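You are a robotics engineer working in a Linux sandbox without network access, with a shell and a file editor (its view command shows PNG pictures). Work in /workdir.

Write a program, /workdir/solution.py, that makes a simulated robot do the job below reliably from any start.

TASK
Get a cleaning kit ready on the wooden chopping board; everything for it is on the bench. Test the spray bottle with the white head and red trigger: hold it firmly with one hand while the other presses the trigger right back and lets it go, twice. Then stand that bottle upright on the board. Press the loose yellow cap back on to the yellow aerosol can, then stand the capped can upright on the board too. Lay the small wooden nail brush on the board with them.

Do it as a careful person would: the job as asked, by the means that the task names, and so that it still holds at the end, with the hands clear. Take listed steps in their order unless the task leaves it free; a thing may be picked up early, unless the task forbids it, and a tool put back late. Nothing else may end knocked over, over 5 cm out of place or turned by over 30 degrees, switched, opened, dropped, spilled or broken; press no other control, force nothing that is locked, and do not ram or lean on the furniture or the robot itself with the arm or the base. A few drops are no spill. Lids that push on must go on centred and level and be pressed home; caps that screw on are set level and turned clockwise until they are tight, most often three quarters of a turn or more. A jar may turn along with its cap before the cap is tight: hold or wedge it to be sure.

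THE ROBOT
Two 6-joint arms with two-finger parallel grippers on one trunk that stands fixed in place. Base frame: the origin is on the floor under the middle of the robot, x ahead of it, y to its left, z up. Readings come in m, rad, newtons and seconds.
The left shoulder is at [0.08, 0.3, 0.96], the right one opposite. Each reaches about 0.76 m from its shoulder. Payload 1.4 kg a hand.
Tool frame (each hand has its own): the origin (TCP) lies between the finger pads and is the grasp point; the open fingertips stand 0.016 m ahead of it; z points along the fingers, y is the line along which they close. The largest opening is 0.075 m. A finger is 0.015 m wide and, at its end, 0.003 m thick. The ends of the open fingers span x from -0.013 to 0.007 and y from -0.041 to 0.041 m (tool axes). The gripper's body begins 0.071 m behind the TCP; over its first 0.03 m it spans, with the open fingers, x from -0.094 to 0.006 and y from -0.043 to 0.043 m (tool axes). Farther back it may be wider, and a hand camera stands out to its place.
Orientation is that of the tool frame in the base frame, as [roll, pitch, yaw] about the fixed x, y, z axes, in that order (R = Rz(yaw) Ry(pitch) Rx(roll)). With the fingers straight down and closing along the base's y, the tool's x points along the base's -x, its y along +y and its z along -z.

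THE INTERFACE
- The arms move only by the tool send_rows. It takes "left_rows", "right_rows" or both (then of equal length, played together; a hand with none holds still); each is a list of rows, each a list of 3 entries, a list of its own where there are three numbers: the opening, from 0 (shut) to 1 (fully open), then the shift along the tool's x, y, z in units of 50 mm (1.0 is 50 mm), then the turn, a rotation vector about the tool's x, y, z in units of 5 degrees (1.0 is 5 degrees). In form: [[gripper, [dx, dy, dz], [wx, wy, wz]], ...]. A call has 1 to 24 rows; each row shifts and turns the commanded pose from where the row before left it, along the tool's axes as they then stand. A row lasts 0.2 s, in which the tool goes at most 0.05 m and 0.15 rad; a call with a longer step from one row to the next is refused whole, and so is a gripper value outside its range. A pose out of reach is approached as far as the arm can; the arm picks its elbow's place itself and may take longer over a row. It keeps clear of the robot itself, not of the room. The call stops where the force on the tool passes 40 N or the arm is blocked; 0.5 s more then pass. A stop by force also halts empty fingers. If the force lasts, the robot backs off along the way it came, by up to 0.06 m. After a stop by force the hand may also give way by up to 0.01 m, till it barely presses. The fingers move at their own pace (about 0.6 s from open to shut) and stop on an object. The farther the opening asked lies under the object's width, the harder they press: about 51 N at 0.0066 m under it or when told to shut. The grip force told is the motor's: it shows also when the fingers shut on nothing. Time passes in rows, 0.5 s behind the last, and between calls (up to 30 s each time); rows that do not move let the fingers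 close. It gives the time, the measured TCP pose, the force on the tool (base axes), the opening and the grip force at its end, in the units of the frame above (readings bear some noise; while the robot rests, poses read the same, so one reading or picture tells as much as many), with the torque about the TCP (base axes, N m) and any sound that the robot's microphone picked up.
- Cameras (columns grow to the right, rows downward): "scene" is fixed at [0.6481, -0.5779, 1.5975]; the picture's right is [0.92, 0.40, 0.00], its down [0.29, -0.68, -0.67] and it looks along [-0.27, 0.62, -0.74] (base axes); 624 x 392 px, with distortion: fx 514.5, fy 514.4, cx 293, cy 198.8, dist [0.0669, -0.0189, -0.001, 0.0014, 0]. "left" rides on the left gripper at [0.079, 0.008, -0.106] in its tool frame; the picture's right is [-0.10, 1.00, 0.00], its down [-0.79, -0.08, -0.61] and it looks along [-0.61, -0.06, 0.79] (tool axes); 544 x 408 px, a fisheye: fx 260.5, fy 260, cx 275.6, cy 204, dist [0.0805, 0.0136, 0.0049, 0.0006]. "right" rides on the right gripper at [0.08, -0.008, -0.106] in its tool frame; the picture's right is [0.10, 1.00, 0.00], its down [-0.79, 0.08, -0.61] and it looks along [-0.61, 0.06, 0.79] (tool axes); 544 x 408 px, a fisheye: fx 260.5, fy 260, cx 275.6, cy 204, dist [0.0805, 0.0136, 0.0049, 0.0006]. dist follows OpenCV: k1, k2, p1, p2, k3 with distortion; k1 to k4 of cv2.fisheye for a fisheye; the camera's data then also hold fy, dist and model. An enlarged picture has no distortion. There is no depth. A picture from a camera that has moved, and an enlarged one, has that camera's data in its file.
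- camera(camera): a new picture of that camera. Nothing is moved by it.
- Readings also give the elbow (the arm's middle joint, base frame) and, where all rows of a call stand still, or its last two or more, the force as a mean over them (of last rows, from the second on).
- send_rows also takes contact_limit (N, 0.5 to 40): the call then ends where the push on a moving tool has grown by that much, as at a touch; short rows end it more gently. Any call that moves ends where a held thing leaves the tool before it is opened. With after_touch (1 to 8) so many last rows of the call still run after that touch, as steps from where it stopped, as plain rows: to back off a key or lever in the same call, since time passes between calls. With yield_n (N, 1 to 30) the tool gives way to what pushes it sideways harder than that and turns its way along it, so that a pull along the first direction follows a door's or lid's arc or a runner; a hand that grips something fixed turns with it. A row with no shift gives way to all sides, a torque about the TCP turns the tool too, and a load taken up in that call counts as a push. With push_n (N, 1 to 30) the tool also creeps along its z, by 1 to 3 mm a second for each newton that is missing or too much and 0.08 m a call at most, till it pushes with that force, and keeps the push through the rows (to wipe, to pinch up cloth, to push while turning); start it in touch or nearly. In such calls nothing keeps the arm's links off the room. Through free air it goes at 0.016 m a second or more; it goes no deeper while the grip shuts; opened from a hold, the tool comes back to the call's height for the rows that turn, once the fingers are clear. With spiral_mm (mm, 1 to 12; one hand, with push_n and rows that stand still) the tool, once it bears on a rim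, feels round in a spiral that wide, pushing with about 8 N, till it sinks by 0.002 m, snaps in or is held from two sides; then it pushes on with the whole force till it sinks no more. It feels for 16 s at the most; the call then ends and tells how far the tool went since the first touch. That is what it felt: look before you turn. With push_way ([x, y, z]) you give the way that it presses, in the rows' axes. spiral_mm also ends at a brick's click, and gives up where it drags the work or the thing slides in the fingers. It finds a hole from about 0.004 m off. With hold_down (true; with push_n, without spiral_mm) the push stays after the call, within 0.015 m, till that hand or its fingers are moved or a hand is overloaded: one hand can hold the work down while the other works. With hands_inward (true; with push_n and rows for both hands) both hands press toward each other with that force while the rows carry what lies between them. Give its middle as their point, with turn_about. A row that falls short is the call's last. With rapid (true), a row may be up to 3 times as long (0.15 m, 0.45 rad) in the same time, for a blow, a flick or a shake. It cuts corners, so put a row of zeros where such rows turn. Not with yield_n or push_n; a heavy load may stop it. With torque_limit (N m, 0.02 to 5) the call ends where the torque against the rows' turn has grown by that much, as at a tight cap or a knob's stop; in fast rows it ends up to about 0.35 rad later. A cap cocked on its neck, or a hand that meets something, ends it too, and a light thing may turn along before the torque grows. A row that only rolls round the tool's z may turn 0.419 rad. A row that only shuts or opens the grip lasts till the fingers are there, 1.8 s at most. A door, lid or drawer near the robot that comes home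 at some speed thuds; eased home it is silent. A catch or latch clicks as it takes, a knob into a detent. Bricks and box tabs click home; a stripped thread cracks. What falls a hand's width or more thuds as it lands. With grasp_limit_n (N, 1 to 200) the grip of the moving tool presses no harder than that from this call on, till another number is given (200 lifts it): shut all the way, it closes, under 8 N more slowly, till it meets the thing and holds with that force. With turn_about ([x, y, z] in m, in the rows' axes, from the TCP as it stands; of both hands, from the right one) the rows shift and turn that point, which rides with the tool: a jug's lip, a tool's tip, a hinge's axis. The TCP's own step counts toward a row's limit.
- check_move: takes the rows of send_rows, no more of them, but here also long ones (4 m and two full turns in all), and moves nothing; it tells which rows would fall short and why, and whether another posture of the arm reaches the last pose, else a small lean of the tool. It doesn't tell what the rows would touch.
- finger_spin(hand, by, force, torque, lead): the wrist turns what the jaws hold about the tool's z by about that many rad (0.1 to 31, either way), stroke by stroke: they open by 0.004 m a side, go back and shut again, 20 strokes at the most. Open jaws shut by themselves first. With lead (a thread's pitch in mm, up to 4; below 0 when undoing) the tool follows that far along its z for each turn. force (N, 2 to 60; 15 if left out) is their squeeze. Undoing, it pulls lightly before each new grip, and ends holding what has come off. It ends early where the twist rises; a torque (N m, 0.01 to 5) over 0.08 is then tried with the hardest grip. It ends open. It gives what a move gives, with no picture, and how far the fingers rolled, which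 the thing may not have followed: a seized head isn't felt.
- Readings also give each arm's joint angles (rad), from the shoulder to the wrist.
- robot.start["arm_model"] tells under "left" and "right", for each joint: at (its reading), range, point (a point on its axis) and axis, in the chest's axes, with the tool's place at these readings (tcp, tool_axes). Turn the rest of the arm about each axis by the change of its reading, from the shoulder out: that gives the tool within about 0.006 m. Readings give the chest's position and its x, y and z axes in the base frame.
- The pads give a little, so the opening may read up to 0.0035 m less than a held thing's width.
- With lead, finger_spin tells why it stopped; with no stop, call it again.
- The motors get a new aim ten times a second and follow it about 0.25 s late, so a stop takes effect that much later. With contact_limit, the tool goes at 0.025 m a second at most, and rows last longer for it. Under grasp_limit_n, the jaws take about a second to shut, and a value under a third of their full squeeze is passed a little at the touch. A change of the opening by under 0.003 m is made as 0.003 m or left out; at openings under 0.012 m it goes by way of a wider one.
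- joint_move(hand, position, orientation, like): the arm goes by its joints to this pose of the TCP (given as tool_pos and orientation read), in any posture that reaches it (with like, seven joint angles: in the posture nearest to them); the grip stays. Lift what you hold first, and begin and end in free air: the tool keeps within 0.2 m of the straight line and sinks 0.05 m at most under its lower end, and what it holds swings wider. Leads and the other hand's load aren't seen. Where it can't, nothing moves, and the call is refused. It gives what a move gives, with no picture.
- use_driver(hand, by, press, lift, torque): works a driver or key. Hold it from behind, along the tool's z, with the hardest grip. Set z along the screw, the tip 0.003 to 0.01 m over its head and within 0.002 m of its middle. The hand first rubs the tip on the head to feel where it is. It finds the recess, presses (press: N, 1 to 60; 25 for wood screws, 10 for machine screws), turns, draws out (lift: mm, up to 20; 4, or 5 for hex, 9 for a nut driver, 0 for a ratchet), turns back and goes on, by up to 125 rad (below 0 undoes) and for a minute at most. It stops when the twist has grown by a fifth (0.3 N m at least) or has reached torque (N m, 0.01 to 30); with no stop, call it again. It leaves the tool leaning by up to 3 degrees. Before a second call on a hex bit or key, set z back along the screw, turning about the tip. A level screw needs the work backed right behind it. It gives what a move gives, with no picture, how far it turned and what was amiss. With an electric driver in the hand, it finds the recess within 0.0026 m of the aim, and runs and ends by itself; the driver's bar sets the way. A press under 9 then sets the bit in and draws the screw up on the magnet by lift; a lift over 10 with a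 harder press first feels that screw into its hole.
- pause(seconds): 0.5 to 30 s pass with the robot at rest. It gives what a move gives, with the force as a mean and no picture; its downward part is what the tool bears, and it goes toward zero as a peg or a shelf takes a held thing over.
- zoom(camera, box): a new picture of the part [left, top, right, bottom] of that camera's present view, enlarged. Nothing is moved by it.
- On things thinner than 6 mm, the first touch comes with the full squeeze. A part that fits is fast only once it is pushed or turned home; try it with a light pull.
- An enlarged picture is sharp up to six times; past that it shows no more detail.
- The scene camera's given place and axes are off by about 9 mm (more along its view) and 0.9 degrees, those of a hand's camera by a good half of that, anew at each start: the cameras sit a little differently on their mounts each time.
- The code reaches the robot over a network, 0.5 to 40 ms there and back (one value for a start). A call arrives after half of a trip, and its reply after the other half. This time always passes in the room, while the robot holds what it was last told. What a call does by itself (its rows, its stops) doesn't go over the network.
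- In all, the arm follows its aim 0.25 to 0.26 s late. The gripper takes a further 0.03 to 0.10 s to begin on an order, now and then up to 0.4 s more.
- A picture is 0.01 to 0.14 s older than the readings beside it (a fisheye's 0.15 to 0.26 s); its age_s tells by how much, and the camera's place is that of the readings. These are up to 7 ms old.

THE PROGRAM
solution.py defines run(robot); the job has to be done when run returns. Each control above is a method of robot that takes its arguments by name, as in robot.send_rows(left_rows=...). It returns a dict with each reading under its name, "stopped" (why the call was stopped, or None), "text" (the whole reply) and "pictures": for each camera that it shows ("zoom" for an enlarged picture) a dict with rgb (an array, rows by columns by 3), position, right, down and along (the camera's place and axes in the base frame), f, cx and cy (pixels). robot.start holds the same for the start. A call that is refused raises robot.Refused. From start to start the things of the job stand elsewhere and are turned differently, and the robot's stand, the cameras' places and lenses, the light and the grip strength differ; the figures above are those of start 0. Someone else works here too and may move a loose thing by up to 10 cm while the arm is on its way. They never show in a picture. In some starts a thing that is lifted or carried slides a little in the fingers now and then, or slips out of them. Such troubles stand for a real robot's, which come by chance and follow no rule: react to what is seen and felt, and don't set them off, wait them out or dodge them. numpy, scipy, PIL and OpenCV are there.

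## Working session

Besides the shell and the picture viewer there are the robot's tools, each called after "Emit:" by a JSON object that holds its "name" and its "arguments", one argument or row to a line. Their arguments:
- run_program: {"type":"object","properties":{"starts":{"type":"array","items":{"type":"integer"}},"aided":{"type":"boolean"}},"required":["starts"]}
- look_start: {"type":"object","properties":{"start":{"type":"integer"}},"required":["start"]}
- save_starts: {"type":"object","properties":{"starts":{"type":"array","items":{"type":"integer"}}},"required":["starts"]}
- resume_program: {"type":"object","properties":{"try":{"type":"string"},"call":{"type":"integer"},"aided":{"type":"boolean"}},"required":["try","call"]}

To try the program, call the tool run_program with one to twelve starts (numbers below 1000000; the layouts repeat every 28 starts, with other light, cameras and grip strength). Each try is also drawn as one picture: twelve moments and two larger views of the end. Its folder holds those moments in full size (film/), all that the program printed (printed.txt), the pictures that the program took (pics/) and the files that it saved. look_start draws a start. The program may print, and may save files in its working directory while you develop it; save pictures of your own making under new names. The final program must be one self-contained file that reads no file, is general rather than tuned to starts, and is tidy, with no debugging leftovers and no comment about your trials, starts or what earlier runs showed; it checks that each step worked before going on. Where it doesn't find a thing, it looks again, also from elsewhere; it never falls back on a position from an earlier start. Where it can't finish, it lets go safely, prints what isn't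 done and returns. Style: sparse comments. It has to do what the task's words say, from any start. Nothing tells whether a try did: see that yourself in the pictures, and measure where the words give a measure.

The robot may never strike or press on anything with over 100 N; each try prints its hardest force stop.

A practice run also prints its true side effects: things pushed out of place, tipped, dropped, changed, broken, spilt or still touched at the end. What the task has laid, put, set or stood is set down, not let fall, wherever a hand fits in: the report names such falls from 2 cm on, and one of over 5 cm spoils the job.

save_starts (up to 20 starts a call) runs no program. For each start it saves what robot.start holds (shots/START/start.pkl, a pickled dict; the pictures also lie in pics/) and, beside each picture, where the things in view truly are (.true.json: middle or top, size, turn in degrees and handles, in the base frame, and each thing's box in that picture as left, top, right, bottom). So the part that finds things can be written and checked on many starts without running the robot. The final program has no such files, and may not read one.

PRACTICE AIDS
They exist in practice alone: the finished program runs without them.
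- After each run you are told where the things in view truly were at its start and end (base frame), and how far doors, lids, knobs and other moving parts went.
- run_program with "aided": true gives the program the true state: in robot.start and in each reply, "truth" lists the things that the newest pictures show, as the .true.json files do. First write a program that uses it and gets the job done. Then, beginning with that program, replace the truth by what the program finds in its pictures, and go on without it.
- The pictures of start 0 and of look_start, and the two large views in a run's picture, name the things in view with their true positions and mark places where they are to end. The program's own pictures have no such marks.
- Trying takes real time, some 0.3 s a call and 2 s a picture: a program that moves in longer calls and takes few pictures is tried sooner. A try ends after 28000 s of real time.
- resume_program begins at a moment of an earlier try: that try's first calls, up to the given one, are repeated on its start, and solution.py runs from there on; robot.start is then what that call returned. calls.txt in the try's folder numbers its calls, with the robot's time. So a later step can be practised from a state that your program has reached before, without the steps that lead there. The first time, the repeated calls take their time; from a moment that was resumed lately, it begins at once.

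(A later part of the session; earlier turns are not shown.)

```bash
cd /workdir && wc -l src/*.py && cat src/a_core.py src/b_things.py
```

```text
  456 src/a_core.py
  123 src/b_things.py
  132 src/c_motion.py
   91 src/d_room.py
  238 src/e_eyes.py
  407 src/f_job.py
 1447 total
"""Gets the cleaning kit ready: tests the spray bottle, caps the can, and puts both and the brush on the board."""
from contextlib import suppress
from itertools import product

import cv2
import numpy as np
from scipy.linalg import block_diag, eigvalsh
from scipy.ndimage import gaussian_filter, maximum_filter
from scipy.sparse import coo_matrix
from scipy.sparse.csgraph import connected_components, dijkstra
from scipy.spatial.distance import cdist
from scipy.spatial.transform import Rotation

X, Y, Z = np.eye(3)


# ---------------------------------------------------------------- geometry

def unit(v):
    return v / (np.linalg.norm(v, axis=-1, keepdims=True) + 1e-12)


def turn(vector):
    return Rotation.from_rotvec(vector).as_matrix()


def turn_vector(matrix):
    return Rotation.from_matrix(matrix).as_rotvec()


def cross_matrix(v):
    return np.cross(np.eye(3), v[..., None, :])


def bearing(v):
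    return np.degrees(np.arctan2(v[1], v[0]))


def wrap(degrees, period=360):
    return (degrees + period / 2) % period - period / 2


class Pose:
    def __init__(self, p=(0, 0, 0), R=np.eye(3)):
        self.p, self.R = np.array(p, float), np.array(R, float)

    def __matmul__(self, other):
        return Pose(self(other.p), self.R @ other.R)

    def __call__(self, points):
        return np.asarray(points) @ self.R.T + self.p

    def inverse(self):
        return Pose(-self.R.T @ self.p, self.R.T)

    def local(self, points):
        return (np.asarray(points) - self.p) @ self.R

    def moved(self, shift, rotation=(0, 0, 0)):
        return Pose(self.p + shift, turn(rotation) @ self.R)

    def back(self, distance):
        return self.moved(-distance * self.R[:, 2])

    def toward(self, other, part):
        return self.moved(part * (other.p - self.p), part * turn_vector(other.R @ self.R.T))

    def gap(self, other):
        return np.linalg.norm(other.p - self.p), np.linalg.norm(turn_vector(other.R @ self.R.T))

    @property
    def yaw(self):
        return bearing(self.R[:, 0])

    @property
    def tilt(self):
        return np.degrees(np.arccos(np.clip(self.R[2, 2], -1, 1)))


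def upright(p, yaw=0.0):
    return Pose(p, turn(Z * np.radians(yaw)))


def pointing(heading, dip, roll=0.0):
    """Tool axes for fingers that point along a heading and dip below the level (degrees)."""
    return turn(Z * np.radians(heading)) @ turn(Y * np.radians(90 + dip)) @ turn(Z * np.radians(roll))


# ---------------------------------------------------------------- arms

LINKS = np.array([[.02, 0, 0], [0, 0, .264], [-.06, 0, .245], [0, 0, .074], [0, 0, 0], [.0445, 0, .166]])
AXES = np.array([Z, Y, Y, Y, -X, Z])
LOWEST = np.array([-2.5, -1.53, .45, -1.53, -1.53, -2.05])
HIGHEST = np.array([2.5, 2.05, 3.0, 1.53, 1.53, 2.05])
STIFFNESS = np.array([80, 80, 80, 10, 10, 10.])
FRICTION = np.array([.004, .010, .011, .008, .006, .006])  # how far a moving joint trails its aim
FULL_OPENING = .075
FINGERTIP = np.array([.005, 0, .016])


def balls(*rows):
    """Rows of balls from a first to a last one (x, y, z and radius in mm), with their number."""
    return np.vstack([np.linspace(first, last, count) for first, last, count in rows]) / 1000


LINK_BALLS = [(1, balls(((0, 0, 50, 42), (0, 0, 264, 48), 5))),
              (2, balls(((-50, 0, 30, 42), (-60, 0, 245, 36), 6))),
              (3, balls(((-35, 0, 35, 34), (-60, 0, 74, 40), 2))),
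              (6, balls(((-44, 0, -168, 34), (-44, 0, -110, 33), 3))),
              (6, balls(*[((x, -36, -82, 13), (x, 36, -82, 13), 4) for x in (-6, -45, -84)])),
              (6, balls(((0, 0, -122, 9), (64, 0, -124, 11), 5)))]
FINGER_BALLS = balls(((4, 2, 13, 3), (-3, 14, -62, 12), 7), ((-3, 2, 13, 3), (-50, 8, -44, 8), 6),
                     ((-30, 14, -60, 12), (-88, 14, -64, 12), 4))


def chain(base, q):
    """Places and axes of the links, for any array of postures."""
    q = np.asarray(q)
    p, R, places, frames = base.p + np.zeros(q.shape[:-1] + (3,)), base.R, [], []
    for j, (K, link) in enumerate(zip(cross_matrix(AXES), LINKS)):
        angle = q[..., j, None, None]
        R = R @ (np.eye(3) + np.sin(angle) * K + (1 - np.cos(angle)) * (K @ K))
        places.append(p)
        frames.append(R)
        p = p + R @ link
    return places + [p], frames + [R]


def tool_pose(base, q):
    places, frames = chain(base, q)
    return Pose(places[-1], frames[-1])


def posture(base, tool):
    """Joint angles for a tool pose; out of reach, the elbow comes out straight."""
    tool = base.inverse() @ tool
    wrist = tool(-LINKS[5])
    swing = np.arctan2(wrist[1], wrist[0])
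    c, s = np.cos(swing), np.sin(swing)
    x, _, z = tool.R.T @ [[c, -s, 0], [s, c, 0], [0, 0, 1]]
    dip = np.arctan2(-z[2], z[0])
    x0 = np.array([-np.sin(dip), 0, -np.cos(dip)])
    out = np.hypot(*wrist[:2]) - LINKS[0, 0] - LINKS[3, 2] * np.cos(dip)
    up = wrist[2] + LINKS[3, 2] * np.sin(dip)
    upper, fore = np.linalg.norm(LINKS[1:3], axis=1)
    bend = np.arccos(np.clip((out ** 2 + up ** 2 - upper ** 2 - fore ** 2) / (2 * upper * fore), -1, 1))
    shoulder = np.arctan2(out, up) - np.arctan2(fore * np.sin(bend), upper + fore * np.cos(bend))
    elbow = bend - np.arctan2(LINKS[2, 0], LINKS[2, 2])
    return np.array([swing, shoulder, elbow, dip + np.pi / 2 - shoulder - elbow,
                     np.arcsin(np.clip(z[1], -1, 1)), np.arctan2(np.cross(x0, x) @ z, x0 @ x)])


def jacobian(base, q, point):
    places, frames = chain(base, q)
    axes = np.array([R @ axis for R, axis in zip(frames, AXES)])
    return np.c_[np.cross(axes, point - np.array(places[:6])), axes].T


class Arm:
    """One arm: its errors as far as they are known, its last readings, and what it holds."""

    # joint zeros, the camera's mount (shift, turn), the whole arm about its first tool position (shift, turn)
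    ERROR_SPREAD = [.005] * 3 + [.045] * 3 + [.004, .004, .008] + [.006] * 3 + [.003] * 3 + [.006] * 3

    def __init__(self, name, start):
        self.name, self.side = name, 1 if name == "left" else -1
        shoulder = np.array(start["arm_model"][name]["point"][0]) * [1, 1, 0]
        self.given_base = Pose(shoulder + np.round(start["chest position"], 2))
        self.read(start)
        self.command, self.opening, self.stopped = self.reading, 1.0, False
        self.anchor = self.reading.p
        self.anchor_by_joint = jacobian(self.given_base, posture(self.given_base, self.reading), self.anchor)[:3]
        self.play = np.zeros(6)
        self.set_errors(np.zeros(len(self.ERROR_SPREAD)))
        self.given_mount, self.pictures = Pose(), 0
        self.note_mount(View(start["pictures"][name]).given)
        self.cast = np.zeros(3, np.float32)
        self.near = self.held = self.grasp = self.gripped_at = None
        self.load = 0.0

    def set_errors(self, errors):
        self.offsets, (mount_shift, mount_turn, shift, tilt) = errors[:6], errors[6:].reshape(4, 3)
        self.mount_error = Pose(mount_shift, turn(mount_turn))
        anchor = self.anchor + shift - self.anchor_by_joint @ self.offsets
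        self.base = Pose(anchor, turn(tilt)) @ Pose(-self.anchor) @ self.given_base

    def read(self, reply):
        angles = reply[f"{self.name}_orientation"]
        self.reading = Pose(reply[f"{self.name}_tool_pos"], Rotation.from_euler("xyz", angles).as_matrix())
        self.width = reply[f"{self.name}_gripper_width"]

    def hold(self, thing):
        """Shutting, the fingers centre a thing and turn its flat sides to their own."""
        grasp = self.pose.inverse() @ thing.pose
        if thing.period:
            grasp = Pose(R=turn(np.cross(grasp.R[:, 1], Y) * np.sign(grasp.R[1, 1]))) @ grasp
        self.grasp = grasp.moved(-Y * grasp(grasp.inverse().p * Z))
        self.held, self.gripped_at = thing, self.grasp.inverse().p

    def bringing(self, place):
        return place @ self.grasp.inverse()

    def check_hold(self):
        thing = self.held
        if thing:
            thing.pose = self.pose @ self.grasp
            if self.width < thing.width - .012:
                self.held, self.load = None, 0.0
                raise Unfinished(f"the {thing.name} slipped out of the fingers")

    def note_mount(self, camera):
        self.pictures += 1
        self.given_mount = self.given_mount.toward(self.reading.inverse() @ camera, 1 / self.pictures)

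    def forward(self, q):
        return tool_pose(self.base, q)

    def posture(self, pose):
        return posture(self.base, pose)

    def slack(self, q):
        """How far the nearest joint stays from its end; below zero the posture is out of reach."""
        return np.minimum(q - self.offsets - LOWEST, HIGHEST + self.offsets - q).min(axis=-1)

    def aim_for(self, q):
        return tool_pose(self.given_base, np.clip(q - self.offsets - self.play, LOWEST, HIGHEST))

    @property
    def aimed(self):
        return posture(self.given_base, self.command) + self.offsets + self.play

    @property
    def q(self):
        return posture(self.given_base, self.reading) + self.offsets + self.play

    @property
    def pose(self):
        return self.forward(self.q)

    @property
    def mount(self):
        return self.given_mount @ self.mount_error

    def solids(self, q, width, loaded=False):
        """The arm as groups of balls: their centres and their radii."""
        places, frames = chain(self.base, q)
        groups = LINK_BALLS + [(6, (FINGER_BALLS + [0, width / 2, 0, 0]) * [1, side, 1, 1]) for side in (1, -1)]
        groups.append((6, np.array([[*self.mount(-.014 * Z), .022]])))
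        if loaded and self.held:
            groups.append((6, np.pad(self.grasp(self.held.shell), ((0, 0), (0, 1)))))
        return [(places[link][..., None, :] + group[:, :3] @ frames[link].mT, group[:, 3]) for link, group in groups]

    def balls(self, q, width=None, loaded=True):
        centres, radii = zip(*self.solids(q, self.width if width is None else width, loaded))
        return np.concatenate(centres, axis=-2), np.concatenate(radii)

    def give(self, q):
        """How far the soft joints must be aimed past q for each newton of load."""
        point = self.grasp(self.held.middle) if self.held else FINGERTIP
        return jacobian(self.base, q, self.forward(q)(point))[2] / STIFFNESS

    def lean(self, q):
        return self.load * self.give(q)

    @property
    def lead(self):
        return self.aimed - self.q - self.lean(self.q)


# ---------------------------------------------------------------- cameras

class View:
    """A picture, with the lens and the best known pose of its camera."""

    def __init__(self, picture, arm=None):
        self.rgb, self.arm = np.ascontiguousarray(picture["rgb"]), arm
        axes = np.array([picture["right"], picture["down"], picture["along"]]).T
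        self.given = self.pose = Pose(picture["position"], Rotation.from_matrix(axes).as_matrix())
        self.f = np.array([picture["f"], picture.get("fy", picture["f"])])
        self.centre = np.array([picture["cx"], picture["cy"]])
        self.fisheye = picture.get("model") == "fisheye"
        self.dist = np.array(picture.get("dist", np.zeros(5)), float)
        self.size = np.array(self.rgb.shape[1::-1])
        self.play = np.zeros(6)

    def update(self):
        """Places a hand's camera by the arm's errors; gives how its pose changes with them."""
        arm = self.arm
        q = posture(arm.given_base, self.given @ arm.given_mount.inverse()) + arm.offsets + self.play
        self.pose = arm.forward(q) @ arm.mount
        by_play = jacobian(arm.base, q, self.pose.p)
        by_error = np.c_[by_play, block_diag(self.pose.R, self.pose.R), np.eye(6)]
        by_error[:3, :6] -= arm.anchor_by_joint
        by_error[:3, -3:] = cross_matrix(arm.anchor - self.pose.p)
        return by_play, by_error

    def project(self, points):
        x, y, z = np.moveaxis(self.pose.local(points), -1, 0)
        k = self.dist
        if self.fisheye:
            r = np.hypot(x, y) + 1e-12
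            angle = np.minimum(np.arctan2(r, z), 1.7)
            scale = angle * np.polyval([*k[::-1], 1], angle ** 2) / r
            u, v = x * scale, y * scale
        else:
            x, y = x / np.maximum(z, .005), y / np.maximum(z, .005)
            r2 = np.minimum(x * x + y * y, 1)
            scale = 1 + r2 * (k[0] + r2 * (k[1] + r2 * k[4]))
            u = x * scale + 2 * k[2] * x * y + k[3] * (r2 + 2 * x * x)
            v = y * scale + 2 * k[3] * x * y + k[2] * (r2 + 2 * y * y)
        return np.stack([u, v], axis=-1) * self.f + self.centre

    def rays(self, pixels):
        """Lines of sight in the camera's own axes."""
        undistort = cv2.fisheye.undistortPoints if self.fisheye else cv2.undistortPoints
        flat = undistort(((pixels - self.centre) / self.f)[:, None], np.eye(3), self.dist)[:, 0]
        return unit(np.c_[flat, np.ones(len(flat))])

    def find_features(self):
        grey = cv2.cvtColor(self.rgb, cv2.COLOR_RGB2GRAY)
        gripper = cv2.morphologyEx(np.uint8(self.rgb.max(axis=2) < 70), cv2.MORPH_OPEN, np.ones((5, 5)))
        gripper[:int(.4 * len(gripper))] = 0
        keys, marks = cv2.SIFT_create(1300, contrastThreshold=.012).detectAndCompute(
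            grey, 1 - cv2.dilate(gripper, np.ones((13, 13))))
        if len(keys) < 2:
            keys, marks = [cv2.KeyPoint(*self.centre, 1)] * 2, np.ones((2, 128), np.float32)
        self.pixels = np.array([key.pt for key in keys]) - .25
        self.marks = np.sqrt(marks / marks.sum(axis=1, keepdims=True))
        self.sights = self.rays(self.pixels)


def best_pairs(likeness):
    j = likeness.argmax(axis=1)
    i = np.arange(len(j))
    second, first = np.partition(likeness, -2, axis=1)[:, -2:].T
    keep = (likeness.argmax(axis=0)[j] == i) & (1 - first < .64 * (1 - second)) & (first > .85)
    return i[keep], j[keep]


def match(a, b):
    likeness = a.marks @ b.marks.T
    planes = unit(np.cross(a.sights @ a.pose.R.T, b.pose.p - a.pose.p))
    likeness[np.abs(np.float32(planes) @ np.float32(b.pose.R @ b.sights.T)) > .25] = 0
    i, j = best_pairs(likeness)
    keep = np.linalg.norm(a.pixels[i] - b.pixels[j], axis=1) > 2
    i, j = i[keep], j[keep]
    if len(i) >= 15:
        _, keep = cv2.findEssentialMat(a.sights[i, :2] / a.sights[i, 2:], b.sights[j, :2] / b.sights[j, 2:],
                                       np.eye(3), cv2.USAC_ACCURATE, .999, .005)
        if keep is not None and keep.sum() >= 15:
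            return i[keep[:, 0] > 0], j[keep[:, 0] > 0]
    return i[:0], j[:0]


def sight_errors(points, places, axes, sights, f):
    """Misses in pixels, and how they change with the points and with the cameras' poses."""
    across = unit(np.cross(sights, Y))
    basis = f * np.stack([across, np.cross(sights, across)], axis=1) @ np.swapaxes(axes, -1, -2)
    depth = np.linalg.norm(points - places, axis=1)
    way = unit(points - places)
    miss = basis @ way[..., None]
    by_point = (basis - miss * way[:, None]) / depth[:, None, None]
    return miss, by_point, np.concatenate([-by_point, basis @ cross_matrix(way)], axis=2), depth


def sum_by(index, values, shape):
    total = np.zeros(shape + values.shape[1:])
    np.add.at(total, index, values)
    return total


class Landmarks:
    """Points of the room seen by both hands. Adjusting them calibrates the joints and the cameras' mounts."""

    PLAY_SPREAD = np.full(6, .003)

    def __init__(self, views, arms):
        for view in views:
            view.find_features()
        first = np.cumsum([0] + [len(view.pixels) for view in views])
        links = np.hstack([np.array(match(views[a], views[b])) + first[[a, b], None]
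                           for a in range(len(views)) for b in range(a)])
        labels = connected_components(coo_matrix((np.ones(links.shape[1]), links), (first[-1],) * 2), False)[1]
        used = np.bincount(labels)[labels] > 1
        if used.sum() < 300:
            raise Unfinished("too few landmarks to calibrate the arms by")
        seer = np.repeat(np.arange(len(views)), np.diff(first))[used]
        point = np.unique(labels[used], return_inverse=True)[1]
        points, miss, spread = self.adjust(views, arms, seer, point, np.vstack([v.sights for v in views])[used])
        sure = (np.bincount(point, miss < 1) >= 3) & (spread < .03)
        kept = sure[point] & (miss < 1)
        self.points, self.marks = points[point[kept]], np.vstack([v.marks for v in views])[used][kept]
        self.cloud = points[sure & (spread < .005)]

    def adjust(self, views, arms, seer, point, sights):
        n, m, k = point.max() + 1, len(views), len(Arm.ERROR_SPREAD)
        spread = np.r_[Arm.ERROR_SPREAD * 2, np.tile(self.PLAY_SPREAD, m)]
        errors, points = np.zeros(len(spread)), None
        for step in range(28):
            by_error = np.zeros((m, 6, len(errors)))
            for i, view in enumerate(views):
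                of_arm, own = k * arms.index(view.arm) + np.arange(k), 2 * k + 6 * i + np.arange(6)
                view.arm.set_errors(errors[of_arm])
                view.play = errors[own]
                by_error[i][:, own], by_error[i][:, of_arm] = view.update()
            by_error = by_error.reshape(6 * m, -1)
            places, axes = np.array([v.pose.p for v in views])[seer], np.array([v.pose.R for v in views])[seer]
            if points is None:
                way = axes @ sights[..., None]
                off_line = np.eye(3) - .997 * way @ way.mT
                points = np.linalg.solve(sum_by(point, off_line, (n,)),
                                         sum_by(point, off_line @ (places[..., None] + .7 * way), (n,)))[..., 0]
            miss, by_point, by_pose, depth = sight_errors(points[point], places, axes, sights, views[0].f[0])
            scale = max(.7, 25 * .75 ** step)
            weight = 3 / (scale ** 2 + miss.mT @ miss)
            damping = 2 * np.eye(3) / depth[:, None, None] ** 2
            point_cov = np.linalg.inv(sum_by(point, weight * by_point.mT @ by_point + damping, (n,)))
            point_slope = sum_by(point, weight * by_point.mT @ miss, (n,))
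            coupling = sum_by((point, seer), weight * by_pose.mT @ by_point, (n, m)).reshape(n, 6 * m, 3)
            gain = coupling @ point_cov
            curve = block_diag(*sum_by(seer, weight * by_pose.mT @ by_pose, (m,)))
            curve -= np.tensordot(gain, coupling, ([0, 2], [0, 2]))
            slope = sum_by(seer, weight * by_pose.mT @ miss, (m,)).ravel() - (gain @ point_slope).sum(axis=0)[:, 0]
            change = -np.linalg.solve(by_error.T @ curve @ by_error + np.diag(spread ** -2),
                                      by_error.T @ slope + errors / spread ** 2)
            shift = -(point_cov @ (point_slope + coupling.mT @ (by_error @ change)[:, None]))[..., 0]
            errors = errors + change
            points += shift / np.maximum(1, np.linalg.norm(shift, axis=1, keepdims=True) / .2)
        return points, np.linalg.norm(miss[..., 0], axis=1), np.sqrt(np.trace(point_cov, axis1=1, axis2=2))

    def locate(self, view):
        """Corrects a new view for the joints' play."""
        view.update()
        view.find_features()
        expected = unit(view.pose.local(self.points))
        ahead = np.flatnonzero(expected[:, 2] > .4)
        if len(ahead) < 20:
            return
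        likeness = view.marks @ self.marks[ahead].T
        likeness[np.float32(view.sights) @ np.float32(expected[ahead].T) < np.cos(.03)] = 0
        i = np.flatnonzero(likeness.max(axis=1) > .9)
        points = self.points[ahead[likeness[i].argmax(axis=1)]]
        if len(i) < 15:
            return
        for scale in (4, 2, 1, 1, .8, .8):
            by_play, _ = view.update()
            miss, _, by_pose, _ = sight_errors(points, view.pose.p, view.pose.R, view.sights[i], view.f[0])
            J, weight = by_pose @ by_play, 1 / (scale ** 2 + miss.mT @ miss)
            view.play = view.play - np.linalg.solve(
                (weight * J.mT @ J).sum(axis=0) + np.diag(self.PLAY_SPREAD ** -2),
                (weight * J.mT @ miss).sum(axis=0)[:, 0] + view.play / self.PLAY_SPREAD ** 2)
        view.update()


class Unfinished(Exception):
    """A step can't be done."""


# ---------------------------------------------------------------- things

BOARD_TOP = .022
CAP_SEAT = .204

# How strongly a colour shows: weights of log red, green and blue, and the least and the most that counts.
COLOURS = {"yellow": ([-1.5, 3, -1.5], .15, .7), "red": ([2, -3, 1], .2, 1), "tan": ([1, 0, -1], -.3, .3),
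           "white": ([.4, 0, .6], 0, 20), "brown": ([2, -2.5, -.7], -20, 0), "wood": ([4, 0, -4], -9, 9),
           "planed": ([5, 0, -2.5], 0, 20), "any": ([0, 0, 0], 0, 0)}
BENCH_HUE = [.13, 0, -.19]
TELLING = ("yellow", "red", "tan", "brown")


def outside(a, b):
    return np.hypot(np.maximum(a, 0), np.maximum(b, 0)) + np.minimum(np.maximum(a, b), 0)


class Part:
    """A solid given by its level sections: height, least x, greatest x and half width, in mm."""

    def __init__(self, colour, roundness, *sections, ends=(1, 1), top="any"):
        self.colour, self.top, self.roundness = colour, top, roundness
        self.z, low, high, wide = np.array(sections, float).T / 1000
        self.sections = (low + high) / 2, (high - low) / 2, wide
        angles = (np.arange(96) + .5) * np.pi / 48
        ring = np.array([(1 - roundness) * np.sign(v) + roundness * v for v in (np.cos(angles), np.sin(angles))])
        lengths = np.hypot(*(ring - np.roll(ring, 1, axis=1)) * [[self.sections[1].max()], [wide.max()]])
        spaced = np.linspace(0, lengths.sum(), int(np.clip(lengths.sum() / .004, 16, 120)), endpoint=False)
        u, v = (np.interp(spaced, np.cumsum(lengths), side, period=lengths.sum()) for side in ring)
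        z = np.unique(np.hstack([np.linspace(a, b, int((b - a) / .004) + 2) for a, b in zip(self.z, self.z[1:])]))
        x, long, wide = self.section(z[:, None])
        self.rings = rings = np.stack(np.broadcast_arrays(x + long * u, wide * v, z[:, None]), axis=-1)

        along = np.roll(rings, -1, axis=1) - rings
        sides = unit(np.cross(along[1:] + along[:-1], np.diff(rings + along / 2, axis=0)))
        faces = np.concatenate([sides[:1], sides, sides[-1:]])
        faces[0], faces[-1] = -Z if ends[0] else faces[0], Z if ends[1] else faces[-1]
        self.edges = np.concatenate([rings + along / 2, (rings[1:] + rings[:-1]) / 2]).reshape(-1, 3)
        self.faces = np.concatenate([faces[:-1], sides, faces[1:], np.roll(sides, 1, axis=1)]).reshape(2, -1, 3)

    def section(self, z):
        return [np.interp(z, self.z, values) for values in self.sections]

    def level_distance(self, x, y, z):
        middle, long, wide = self.section(z)
        corner = self.roundness * np.minimum(long, wide)
        return outside(np.abs(x - middle) - long + corner, np.abs(y) - wide + corner) - corner

    def distance(self, points):
        x, y, z = np.moveaxis(points, -1, 0)
        return outside(self.level_distance(x, y, z), np.maximum(self.z[0] - z, z - self.z[-1]))

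    def outline(self, eye):
        """Points on the silhouette and on creases as an eye sees them, their normals and the colours inside."""
        away = (self.faces * (self.edges - eye)).sum(axis=2)
        silhouette = away[0] * away[1] < 0
        on = silhouette | ((self.faces.prod(axis=0).sum(axis=1) < .3) & (away[0] < 0))
        normals = (self.faces[0].T * away[1] - self.faces[1].T * away[0]) * np.sign(away[1])
        on_top = (self.faces[1, :, 2] == 1) & (away[1] < 0)
        return self.edges[on], unit(normals.T[on]), np.where(silhouette & ~on_top, self.colour, self.top)[on]


class Thing:
    """Its origin is the middle of its foot; it looks the same after a turn by its period."""

    def __init__(self, name, parts, period, middle=0.0, weight=0.0, width=0.0, squeeze=200, leeway=.012):
        self.name, self.period, self.middle, self.flat = name, period, middle * Z, not middle
        self.weight, self.width, self.squeeze, self.leeway = weight, width, squeeze, leeway
        self.opening = min(width + .025, FULL_OPENING)
        self.pose, self.doubt = None, np.inf
        self.build(parts)

    def build(self, parts):
        self.parts = parts
        self.shell = np.vstack([part.rings[[*range(0, len(part.rings) - 1, 8), -1], ::4].reshape(-1, 3)
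                                for part in parts])

    def distance(self, points, pose=None):
        local = (pose or self.pose).local(points)
        distance = np.linalg.norm(local - np.clip(local, self.shell.min(axis=0), self.shell.max(axis=0)), axis=-1)
        near = distance < .05
        distance[near] = np.min([part.distance(local[near]) for part in self.parts], axis=0)
        return distance

    def outline(self, pose, eye):
        """The unhidden edges for an eye: points, outward normals, and the colours inside."""
        eye = pose.local(eye)
        points, normals, colours = map(np.concatenate, zip(*[part.outline(eye) for part in self.parts if part.colour]))
        gaps = self.distance(points + np.geomspace(.001, .1, 12)[:, None, None] * unit(eye - points), Pose())
        seen = gaps.min(axis=0) > np.minimum(gaps[0], 0) - .0015
        return pose(points[seen]), normals[seen] @ pose.R.T, colours[seen]


def turned(colour, *profile, **options):
    return Part(colour, 1, *[(z, -radius, radius, radius) for z, radius in profile], **options)


BOTTLE = [Part("any", .8, (0, -43, 43, 24), (5, -45, 45, 26.5), (88, -45, 45, 26.5), (104, -41, 42.5, 25), ends=(1, 0)),
          Part("tan", .8, (104, -41, 42.5, 25), (118, -31.5, 40, 23), (128, -22.5, 36.5, 21.5), (138, -14, 34.5, 20),
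               (148, -7, 34.5, 18.5), (158, -1, 38, 17.5), (173, 7, 43, 16), (180, 12, 37.5, 14), ends=(0, 0)),
          Part("white", 1, (184, 10, 41, 16), (202, 10, 41, 16)),
          Part("white", .4, (216, -14, 57, 11.5), (222, -18, 59, 13), (236, -16, 56, 11.5), (240.5, -2, 52, 9.5)),
          Part("red", .3, (219.5, -30, -19, 8), (235, -30, -19, 8)),
          Part("red", .3, (173, -27, -19.5, 6), (197, -19, -10, 7.5), (216, -15, -3, 7.5), ends=(1, 0))]
CAN = [turned("any", (0, 27), (4, 27.5), ends=(1, 0)), turned("white", (4, 27.5), (31.5, 27.5)),
       turned("any", (31.5, 27.5), (62, 27.5), ends=(0, 0)), turned("yellow", (62, 26.7), (199, 26.7), ends=(0, 1)),
       turned("any", (199, 28), (202.5, 28), (203, 24.5), (212, 21), (218, 13.5), ends=(0, 0)),
       turned("white", (223, 8), (233.5, 8))]
CAP = [turned("yellow", (1, 27.5), (39.5, 27.3))]
CAPPED_CAN = CAN[:4] + [turned("yellow", (204, 27.2), (243, 27))]
BRUSH = [Part(None, .3, (0, -43, 43, 14), (14, -43, 43, 14)),
         Part("brown", .35, (14, -46, 46, 17), (16, -47, 47, 17.5), (30, -47, 47, 17.5), (34, -44, 44, 14), top="brown")]
BOARD = [Part("wood", .12, (1, -129.5, 129.5, 89.5), (21, -129.5, 129.5, 89.5), top="planed")]


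def make_things():
    return (Thing("can", CAN, 0, middle=.1, weight=3.3, width=.055, leeway=.03),
            Thing("spray bottle", BOTTLE, 360, middle=.07, weight=2.2, width=.053, squeeze=30),
            Thing("cap", CAP, 0, middle=.02, weight=.1, width=.055, squeeze=15, leeway=.009),
            Thing("nail brush", BRUSH, 180, middle=.02, weight=.4, width=.035),
            Thing("board", BOARD, 180))
```

```bash
cd /workdir && cat src/c_motion.py src/d_room.py
```

```text
# ---------------------------------------------------------------- moving

SURVEY = [(.30, .30, .98, 0, 78, 0), (.30, .44, 1.03, 40, 45, 0), (.34, .50, 1.10, 10, 15, 0),
          (.36, .42, 1.17, 20, 42, 0), (.33, .30, 1.16, 0, 54, 45), (.52, .32, 1.22, 35, 22, 0),
          (.45, .27, 1.19, 22, 45, -35), (.40, .18, 1.18, 20, 50, 0), (.36, .12, 1.19, 0, 25, 0),
          (.29, .13, 1.07, -5, 48, 0), (.29, .27, 1.13, 18, 54, 0)]


class Body:
    """Moves the arms in true coordinates and takes their pictures."""

    def __init__(self, robot):
        self.robot = robot
        self.arms = self.left, self.right = [Arm(name, robot.start) for name in ("left", "right")]
        self.landmarks = None
        self.heard = ""

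    def send(self, aims, rest=0, **options):
        """Plays commanded poses, {arm: poses}; tells why it was stopped, if it was."""
        count = max(map(len, aims.values())) + rest
        aims = {arm: (poses + (poses[-1:] or [arm.command]) * count)[:count] for arm, poses in aims.items()}
        for first in range(0, count, 24):
            ways = {arm: [arm.command] + poses[first:first + 24] for arm, poses in aims.items()}
            rows = {f"{arm.name}_rows": [[arm.opening, (a.local(b.p) / .05).tolist(),
                                          (np.degrees(turn_vector(a.R.T @ b.R)) / 5).tolist()]
                                         for a, b in zip(way, way[1:])] for arm, way in ways.items()}
            reply = self.robot.send_rows(**rows, **options)
            self.heard += reply["text"]
            for arm in self.arms:
                arm.read(reply)
            for arm, way in ways.items():
                arm.command = arm.reading if reply["stopped"] else way[-1]
                arm.stopped |= bool(reply["stopped"])
            for arm in self.arms:
                arm.check_hold()
            if reply["stopped"]:
                return reply["stopped"]
        return None

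    def line(self, arm, start, goal):
        distance, angle = start.gap(goal)
        count = int(max(distance / .01, angle / .05)) + 2
        return np.array([arm.posture(start.toward(goal, part)) for part in np.linspace(0, 1, count)])

    def aims_along(self, arm, path, speed):
        """Commanded poses that take an arm through these postures, allowing for load and friction."""
        poses = [arm.forward(q) for q in path]
        steps = np.array([a.gap(b) for a, b in zip(poses, poses[1:])]) / [.2 * speed, min(.09, .9 * speed)]
        time = np.r_[0, np.cumsum(steps.max(axis=1) + 1e-6)]
        part = np.linspace(0, 1, int(time[-1]) + 3)
        eased = time[-1] * (part - .45 * np.sin(2 * np.pi * part) / (2 * np.pi))
        qs = np.array([np.interp(eased, time, joint) for joint in path.T]).T
        aims, lead = [], np.clip(arm.lead, -FRICTION, FRICTION)
        for before, q in zip(qs, qs[1:]):
            lead = np.clip(lead + 4 * (q - before), -FRICTION, FRICTION)
            aims += steps_to(aims[-1] if aims else arm.command, arm.aim_for(q + lead + arm.lean(q)))
        return aims

    def follow(self, paths, speed=.15, rest=0):
        return self.send({arm: self.aims_along(arm, path, speed) for arm, path in paths.items()}, rest)

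    def straight(self, arm, *goals, speed=.06, rest=0):
        path = np.vstack([self.line(arm, a, b) for a, b in zip((arm.pose, *goals), goals)])
        return self.follow({arm: path}, speed, rest)

    def relax(self, arm):
        """In free air a joint's aim can't lie farther off than friction allows; a stop may have shifted it."""
        if arm.stopped:
            arm.command = arm.aim_for(arm.q + arm.lean(arm.q) + np.clip(arm.lead, -FRICTION, FRICTION))
            arm.stopped = False

    def settle(self, arm, goal, within, tries=3):
        wanted = arm.posture(goal)
        for _ in range(tries):
            distance, angle = arm.pose.gap(goal)
            if distance < within and angle < 10 * within:
                break
            error = wanted - arm.q
            take_up = np.sign(error) * np.maximum(.6 * FRICTION - np.sign(error) * arm.lead, 0) * (np.abs(error) > .002)
            self.send({arm: steps_to(arm.command, arm.aim_for(arm.aimed + error + take_up))})

    def bear(self, arm, load, q=None, rows=3, rest=0):
        """Changes the upward force at the tool without moving it; below zero it presses down."""
        q = arm.q if q is None else q
        start, arm.load = arm.aimed, load
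        return self.send({arm: [arm.aim_for(aim) for aim in np.linspace(start, q + arm.lean(q), rows + 1)[1:]]}, rest)

    def weigh(self, arm):
        give = arm.give(arm.q) / FRICTION
        arm.load = np.clip(arm.load + give @ (arm.lead / FRICTION) / (give @ give), .5 * arm.load, 2 * arm.load)

    def grip(self, arm, width, force=200):
        arm.opening = float(np.clip(width / FULL_OPENING, 0, 1))
        self.send({arm: []}, rest=4, grasp_limit_n=force)

    def look(self, arm):
        view = View(self.robot.camera(camera=arm.name)["pictures"][arm.name], arm)
        if self.landmarks:
            self.landmarks.locate(view)
            arm.play = view.play
        else:
            arm.note_mount(view.given)
        view.solids = [group for each in self.arms for group in each.solids(each.q, each.width)]
        return view

    def enlarge(self, view, points, border=12):
        pixels = view.project(points)
        low, high = np.clip([pixels.min(axis=0) - border, pixels.max(axis=0) + border], 0, view.size)
        if (high - low).min() < border or (high - low).max() > 250:
            return view
        reply = self.robot.zoom(camera=view.arm.name, box=[int(v) for v in (*low, *high)])
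        close = View(reply["pictures"]["zoom"], view.arm)
        close.pose, close.solids = view.pose, view.solids
        return close

    def survey(self):
        views = []
        for x, y, z, inward, dip, roll in SURVEY:
            self.follow({arm: self.line(arm, arm.pose, Pose([x, arm.side * y, z],
                                                            pointing(-arm.side * inward, dip, -arm.side * roll)))
                         for arm in self.arms}, rest=1)
            views += [self.look(arm) for arm in self.arms]
        self.landmarks = Landmarks(views, self.arms)
        return views


def steps_to(start, goal):
    distance, angle = start.gap(goal)
    count = int(max(distance / .048, angle / .145)) + 1
    return [start.toward(goal, (i + 1) / count) for i in range(count)]


# ---------------------------------------------------------------- finding ways

def between(a, b, step=.025):
    return np.linspace(a, b, int(np.abs((b - a) * [1, 1, 1, .6, .5, .3]).max() / step) + 2)


class Room:
    """What the arms have to keep clear of."""

    MARGIN = .018

    def __init__(self, arms, things):
        self.arms, self.things, self.bench = arms, things, None
        self.random = np.random.default_rng(0)

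    def holder(self, thing):
        return next((arm for arm in self.arms if arm.held is thing), None)

    def resting(self, points):
        """The points of the bench or the board below these."""
        board, height = self.things[-1], np.full(points.shape[:-1], self.bench)
        if board.pose:
            x, y, _ = np.moveaxis(board.pose.local(points), -1, 0)
            height += BOARD_TOP * (board.parts[0].level_distance(x, y, 0) < 0)
        return np.concatenate([points[..., :2], height[..., None]], axis=-1)

    def clearances(self, arm, path, width=None, ignore=()):
        """The gap to each obstacle (rows) at each posture (columns)."""
        centres, radii = arm.balls(np.atleast_2d(path), width)
        gaps = [centres[..., 2] - self.bench]
        gaps += [thing.distance(centres) for thing in self.things if thing.pose and thing not in (arm.held, *ignore)]
        for other in self.arms:
            if other not in (arm, *ignore):
                others, sizes = other.balls(other.q)
                apart = cdist(centres.reshape(-1, 3), others[sizes > 0]) - sizes[sizes > 0]
                gaps.append(apart.min(axis=1).reshape(centres.shape[:2]) - .02)
        own = np.hypot(*(centres[:, 11:, :2] - arm.base.p[:2]).T).T - radii[11:] - .08
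        return np.vstack([(np.array(gaps) - radii).min(axis=2), own.min(axis=1)])

    def route(self, arm, goal, start=None, ignore=()):
        """A free way between two poses of the tool, as postures; a load is kept upright and low."""
        start = start or arm.pose
        ends = np.array([arm.posture(start), arm.posture(goal)])
        if arm.slack(ends[1]) < 0:
            return None
        at_ends = self.clearances(arm, ends, ignore=ignore)

        def free(path):
            away = cdist([start.p, goal.p], chain(arm.base, path)[0][-1])
            wanted = np.minimum(self.MARGIN, (at_ends[:, :, None] - .002 + .15 * away).min(axis=1))
            return (self.clearances(arm, path, ignore=ignore) > wanted).all(axis=0)

        def search(nodes, stride):
            places = chain(arm.base, nodes)[0][-1]
            height = np.maximum(places[:, 2] - places[[0, -1], 2].min(), 0) * (6 if arm.held else 0)
            length = cdist(places, places) + .06 * cdist(nodes, nodes) + .005
            cost, checked = length * (1 + length / stride) * (1 + height + height[:, None]), set()
            while len(checked) < 200:
                after = dijkstra(cost, indices=len(nodes) - 1, return_predecessors=True)[1]
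                if after[0] < 0:
                    break
                way = [0]
                while after[way[-1]] >= 0:
                    way.append(after[way[-1]])
                for a, b in set(zip(way, way[1:])) - checked:
                    checked.add((a, b))
                    if not free(between(nodes[a], nodes[b])).all():
                        cost[a, b] = cost[b, a] = 0
                if cost[way[:-1], way[1:]].all():
                    return nodes[way]
            return None

        for count in (0, 150, 400, 900):
            nodes = np.array([ends[0], *(arm.posture(self.waypoint(arm, start, goal)) for _ in range(count)), ends[1]])
            usable = (arm.slack(nodes) > .02) & free(nodes)
            usable[[0, -1]] = True
            way = search(nodes[usable], .05)
            if way is not None:
                way = search(way, np.inf)
                return np.vstack([between(a, b) for a, b in zip(way, way[1:])])
        return None

    def waypoint(self, arm, start, goal):
        normal = self.random.normal
        part, height, spread = np.clip(self.random.uniform(-.15, 1.15, 3), 0, 1)
        pose = start.toward(goal, part)
        pose.p[2] = start.toward(goal, height).p[2]
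        tipped = np.zeros(3) if arm.held else pose.R[:, 1] * normal(0, .3)
        return pose.moved(spread * normal([-.03, 0, .05], [.09, .07, .1]), spread * (tipped + Z * normal(0, .3)))
```

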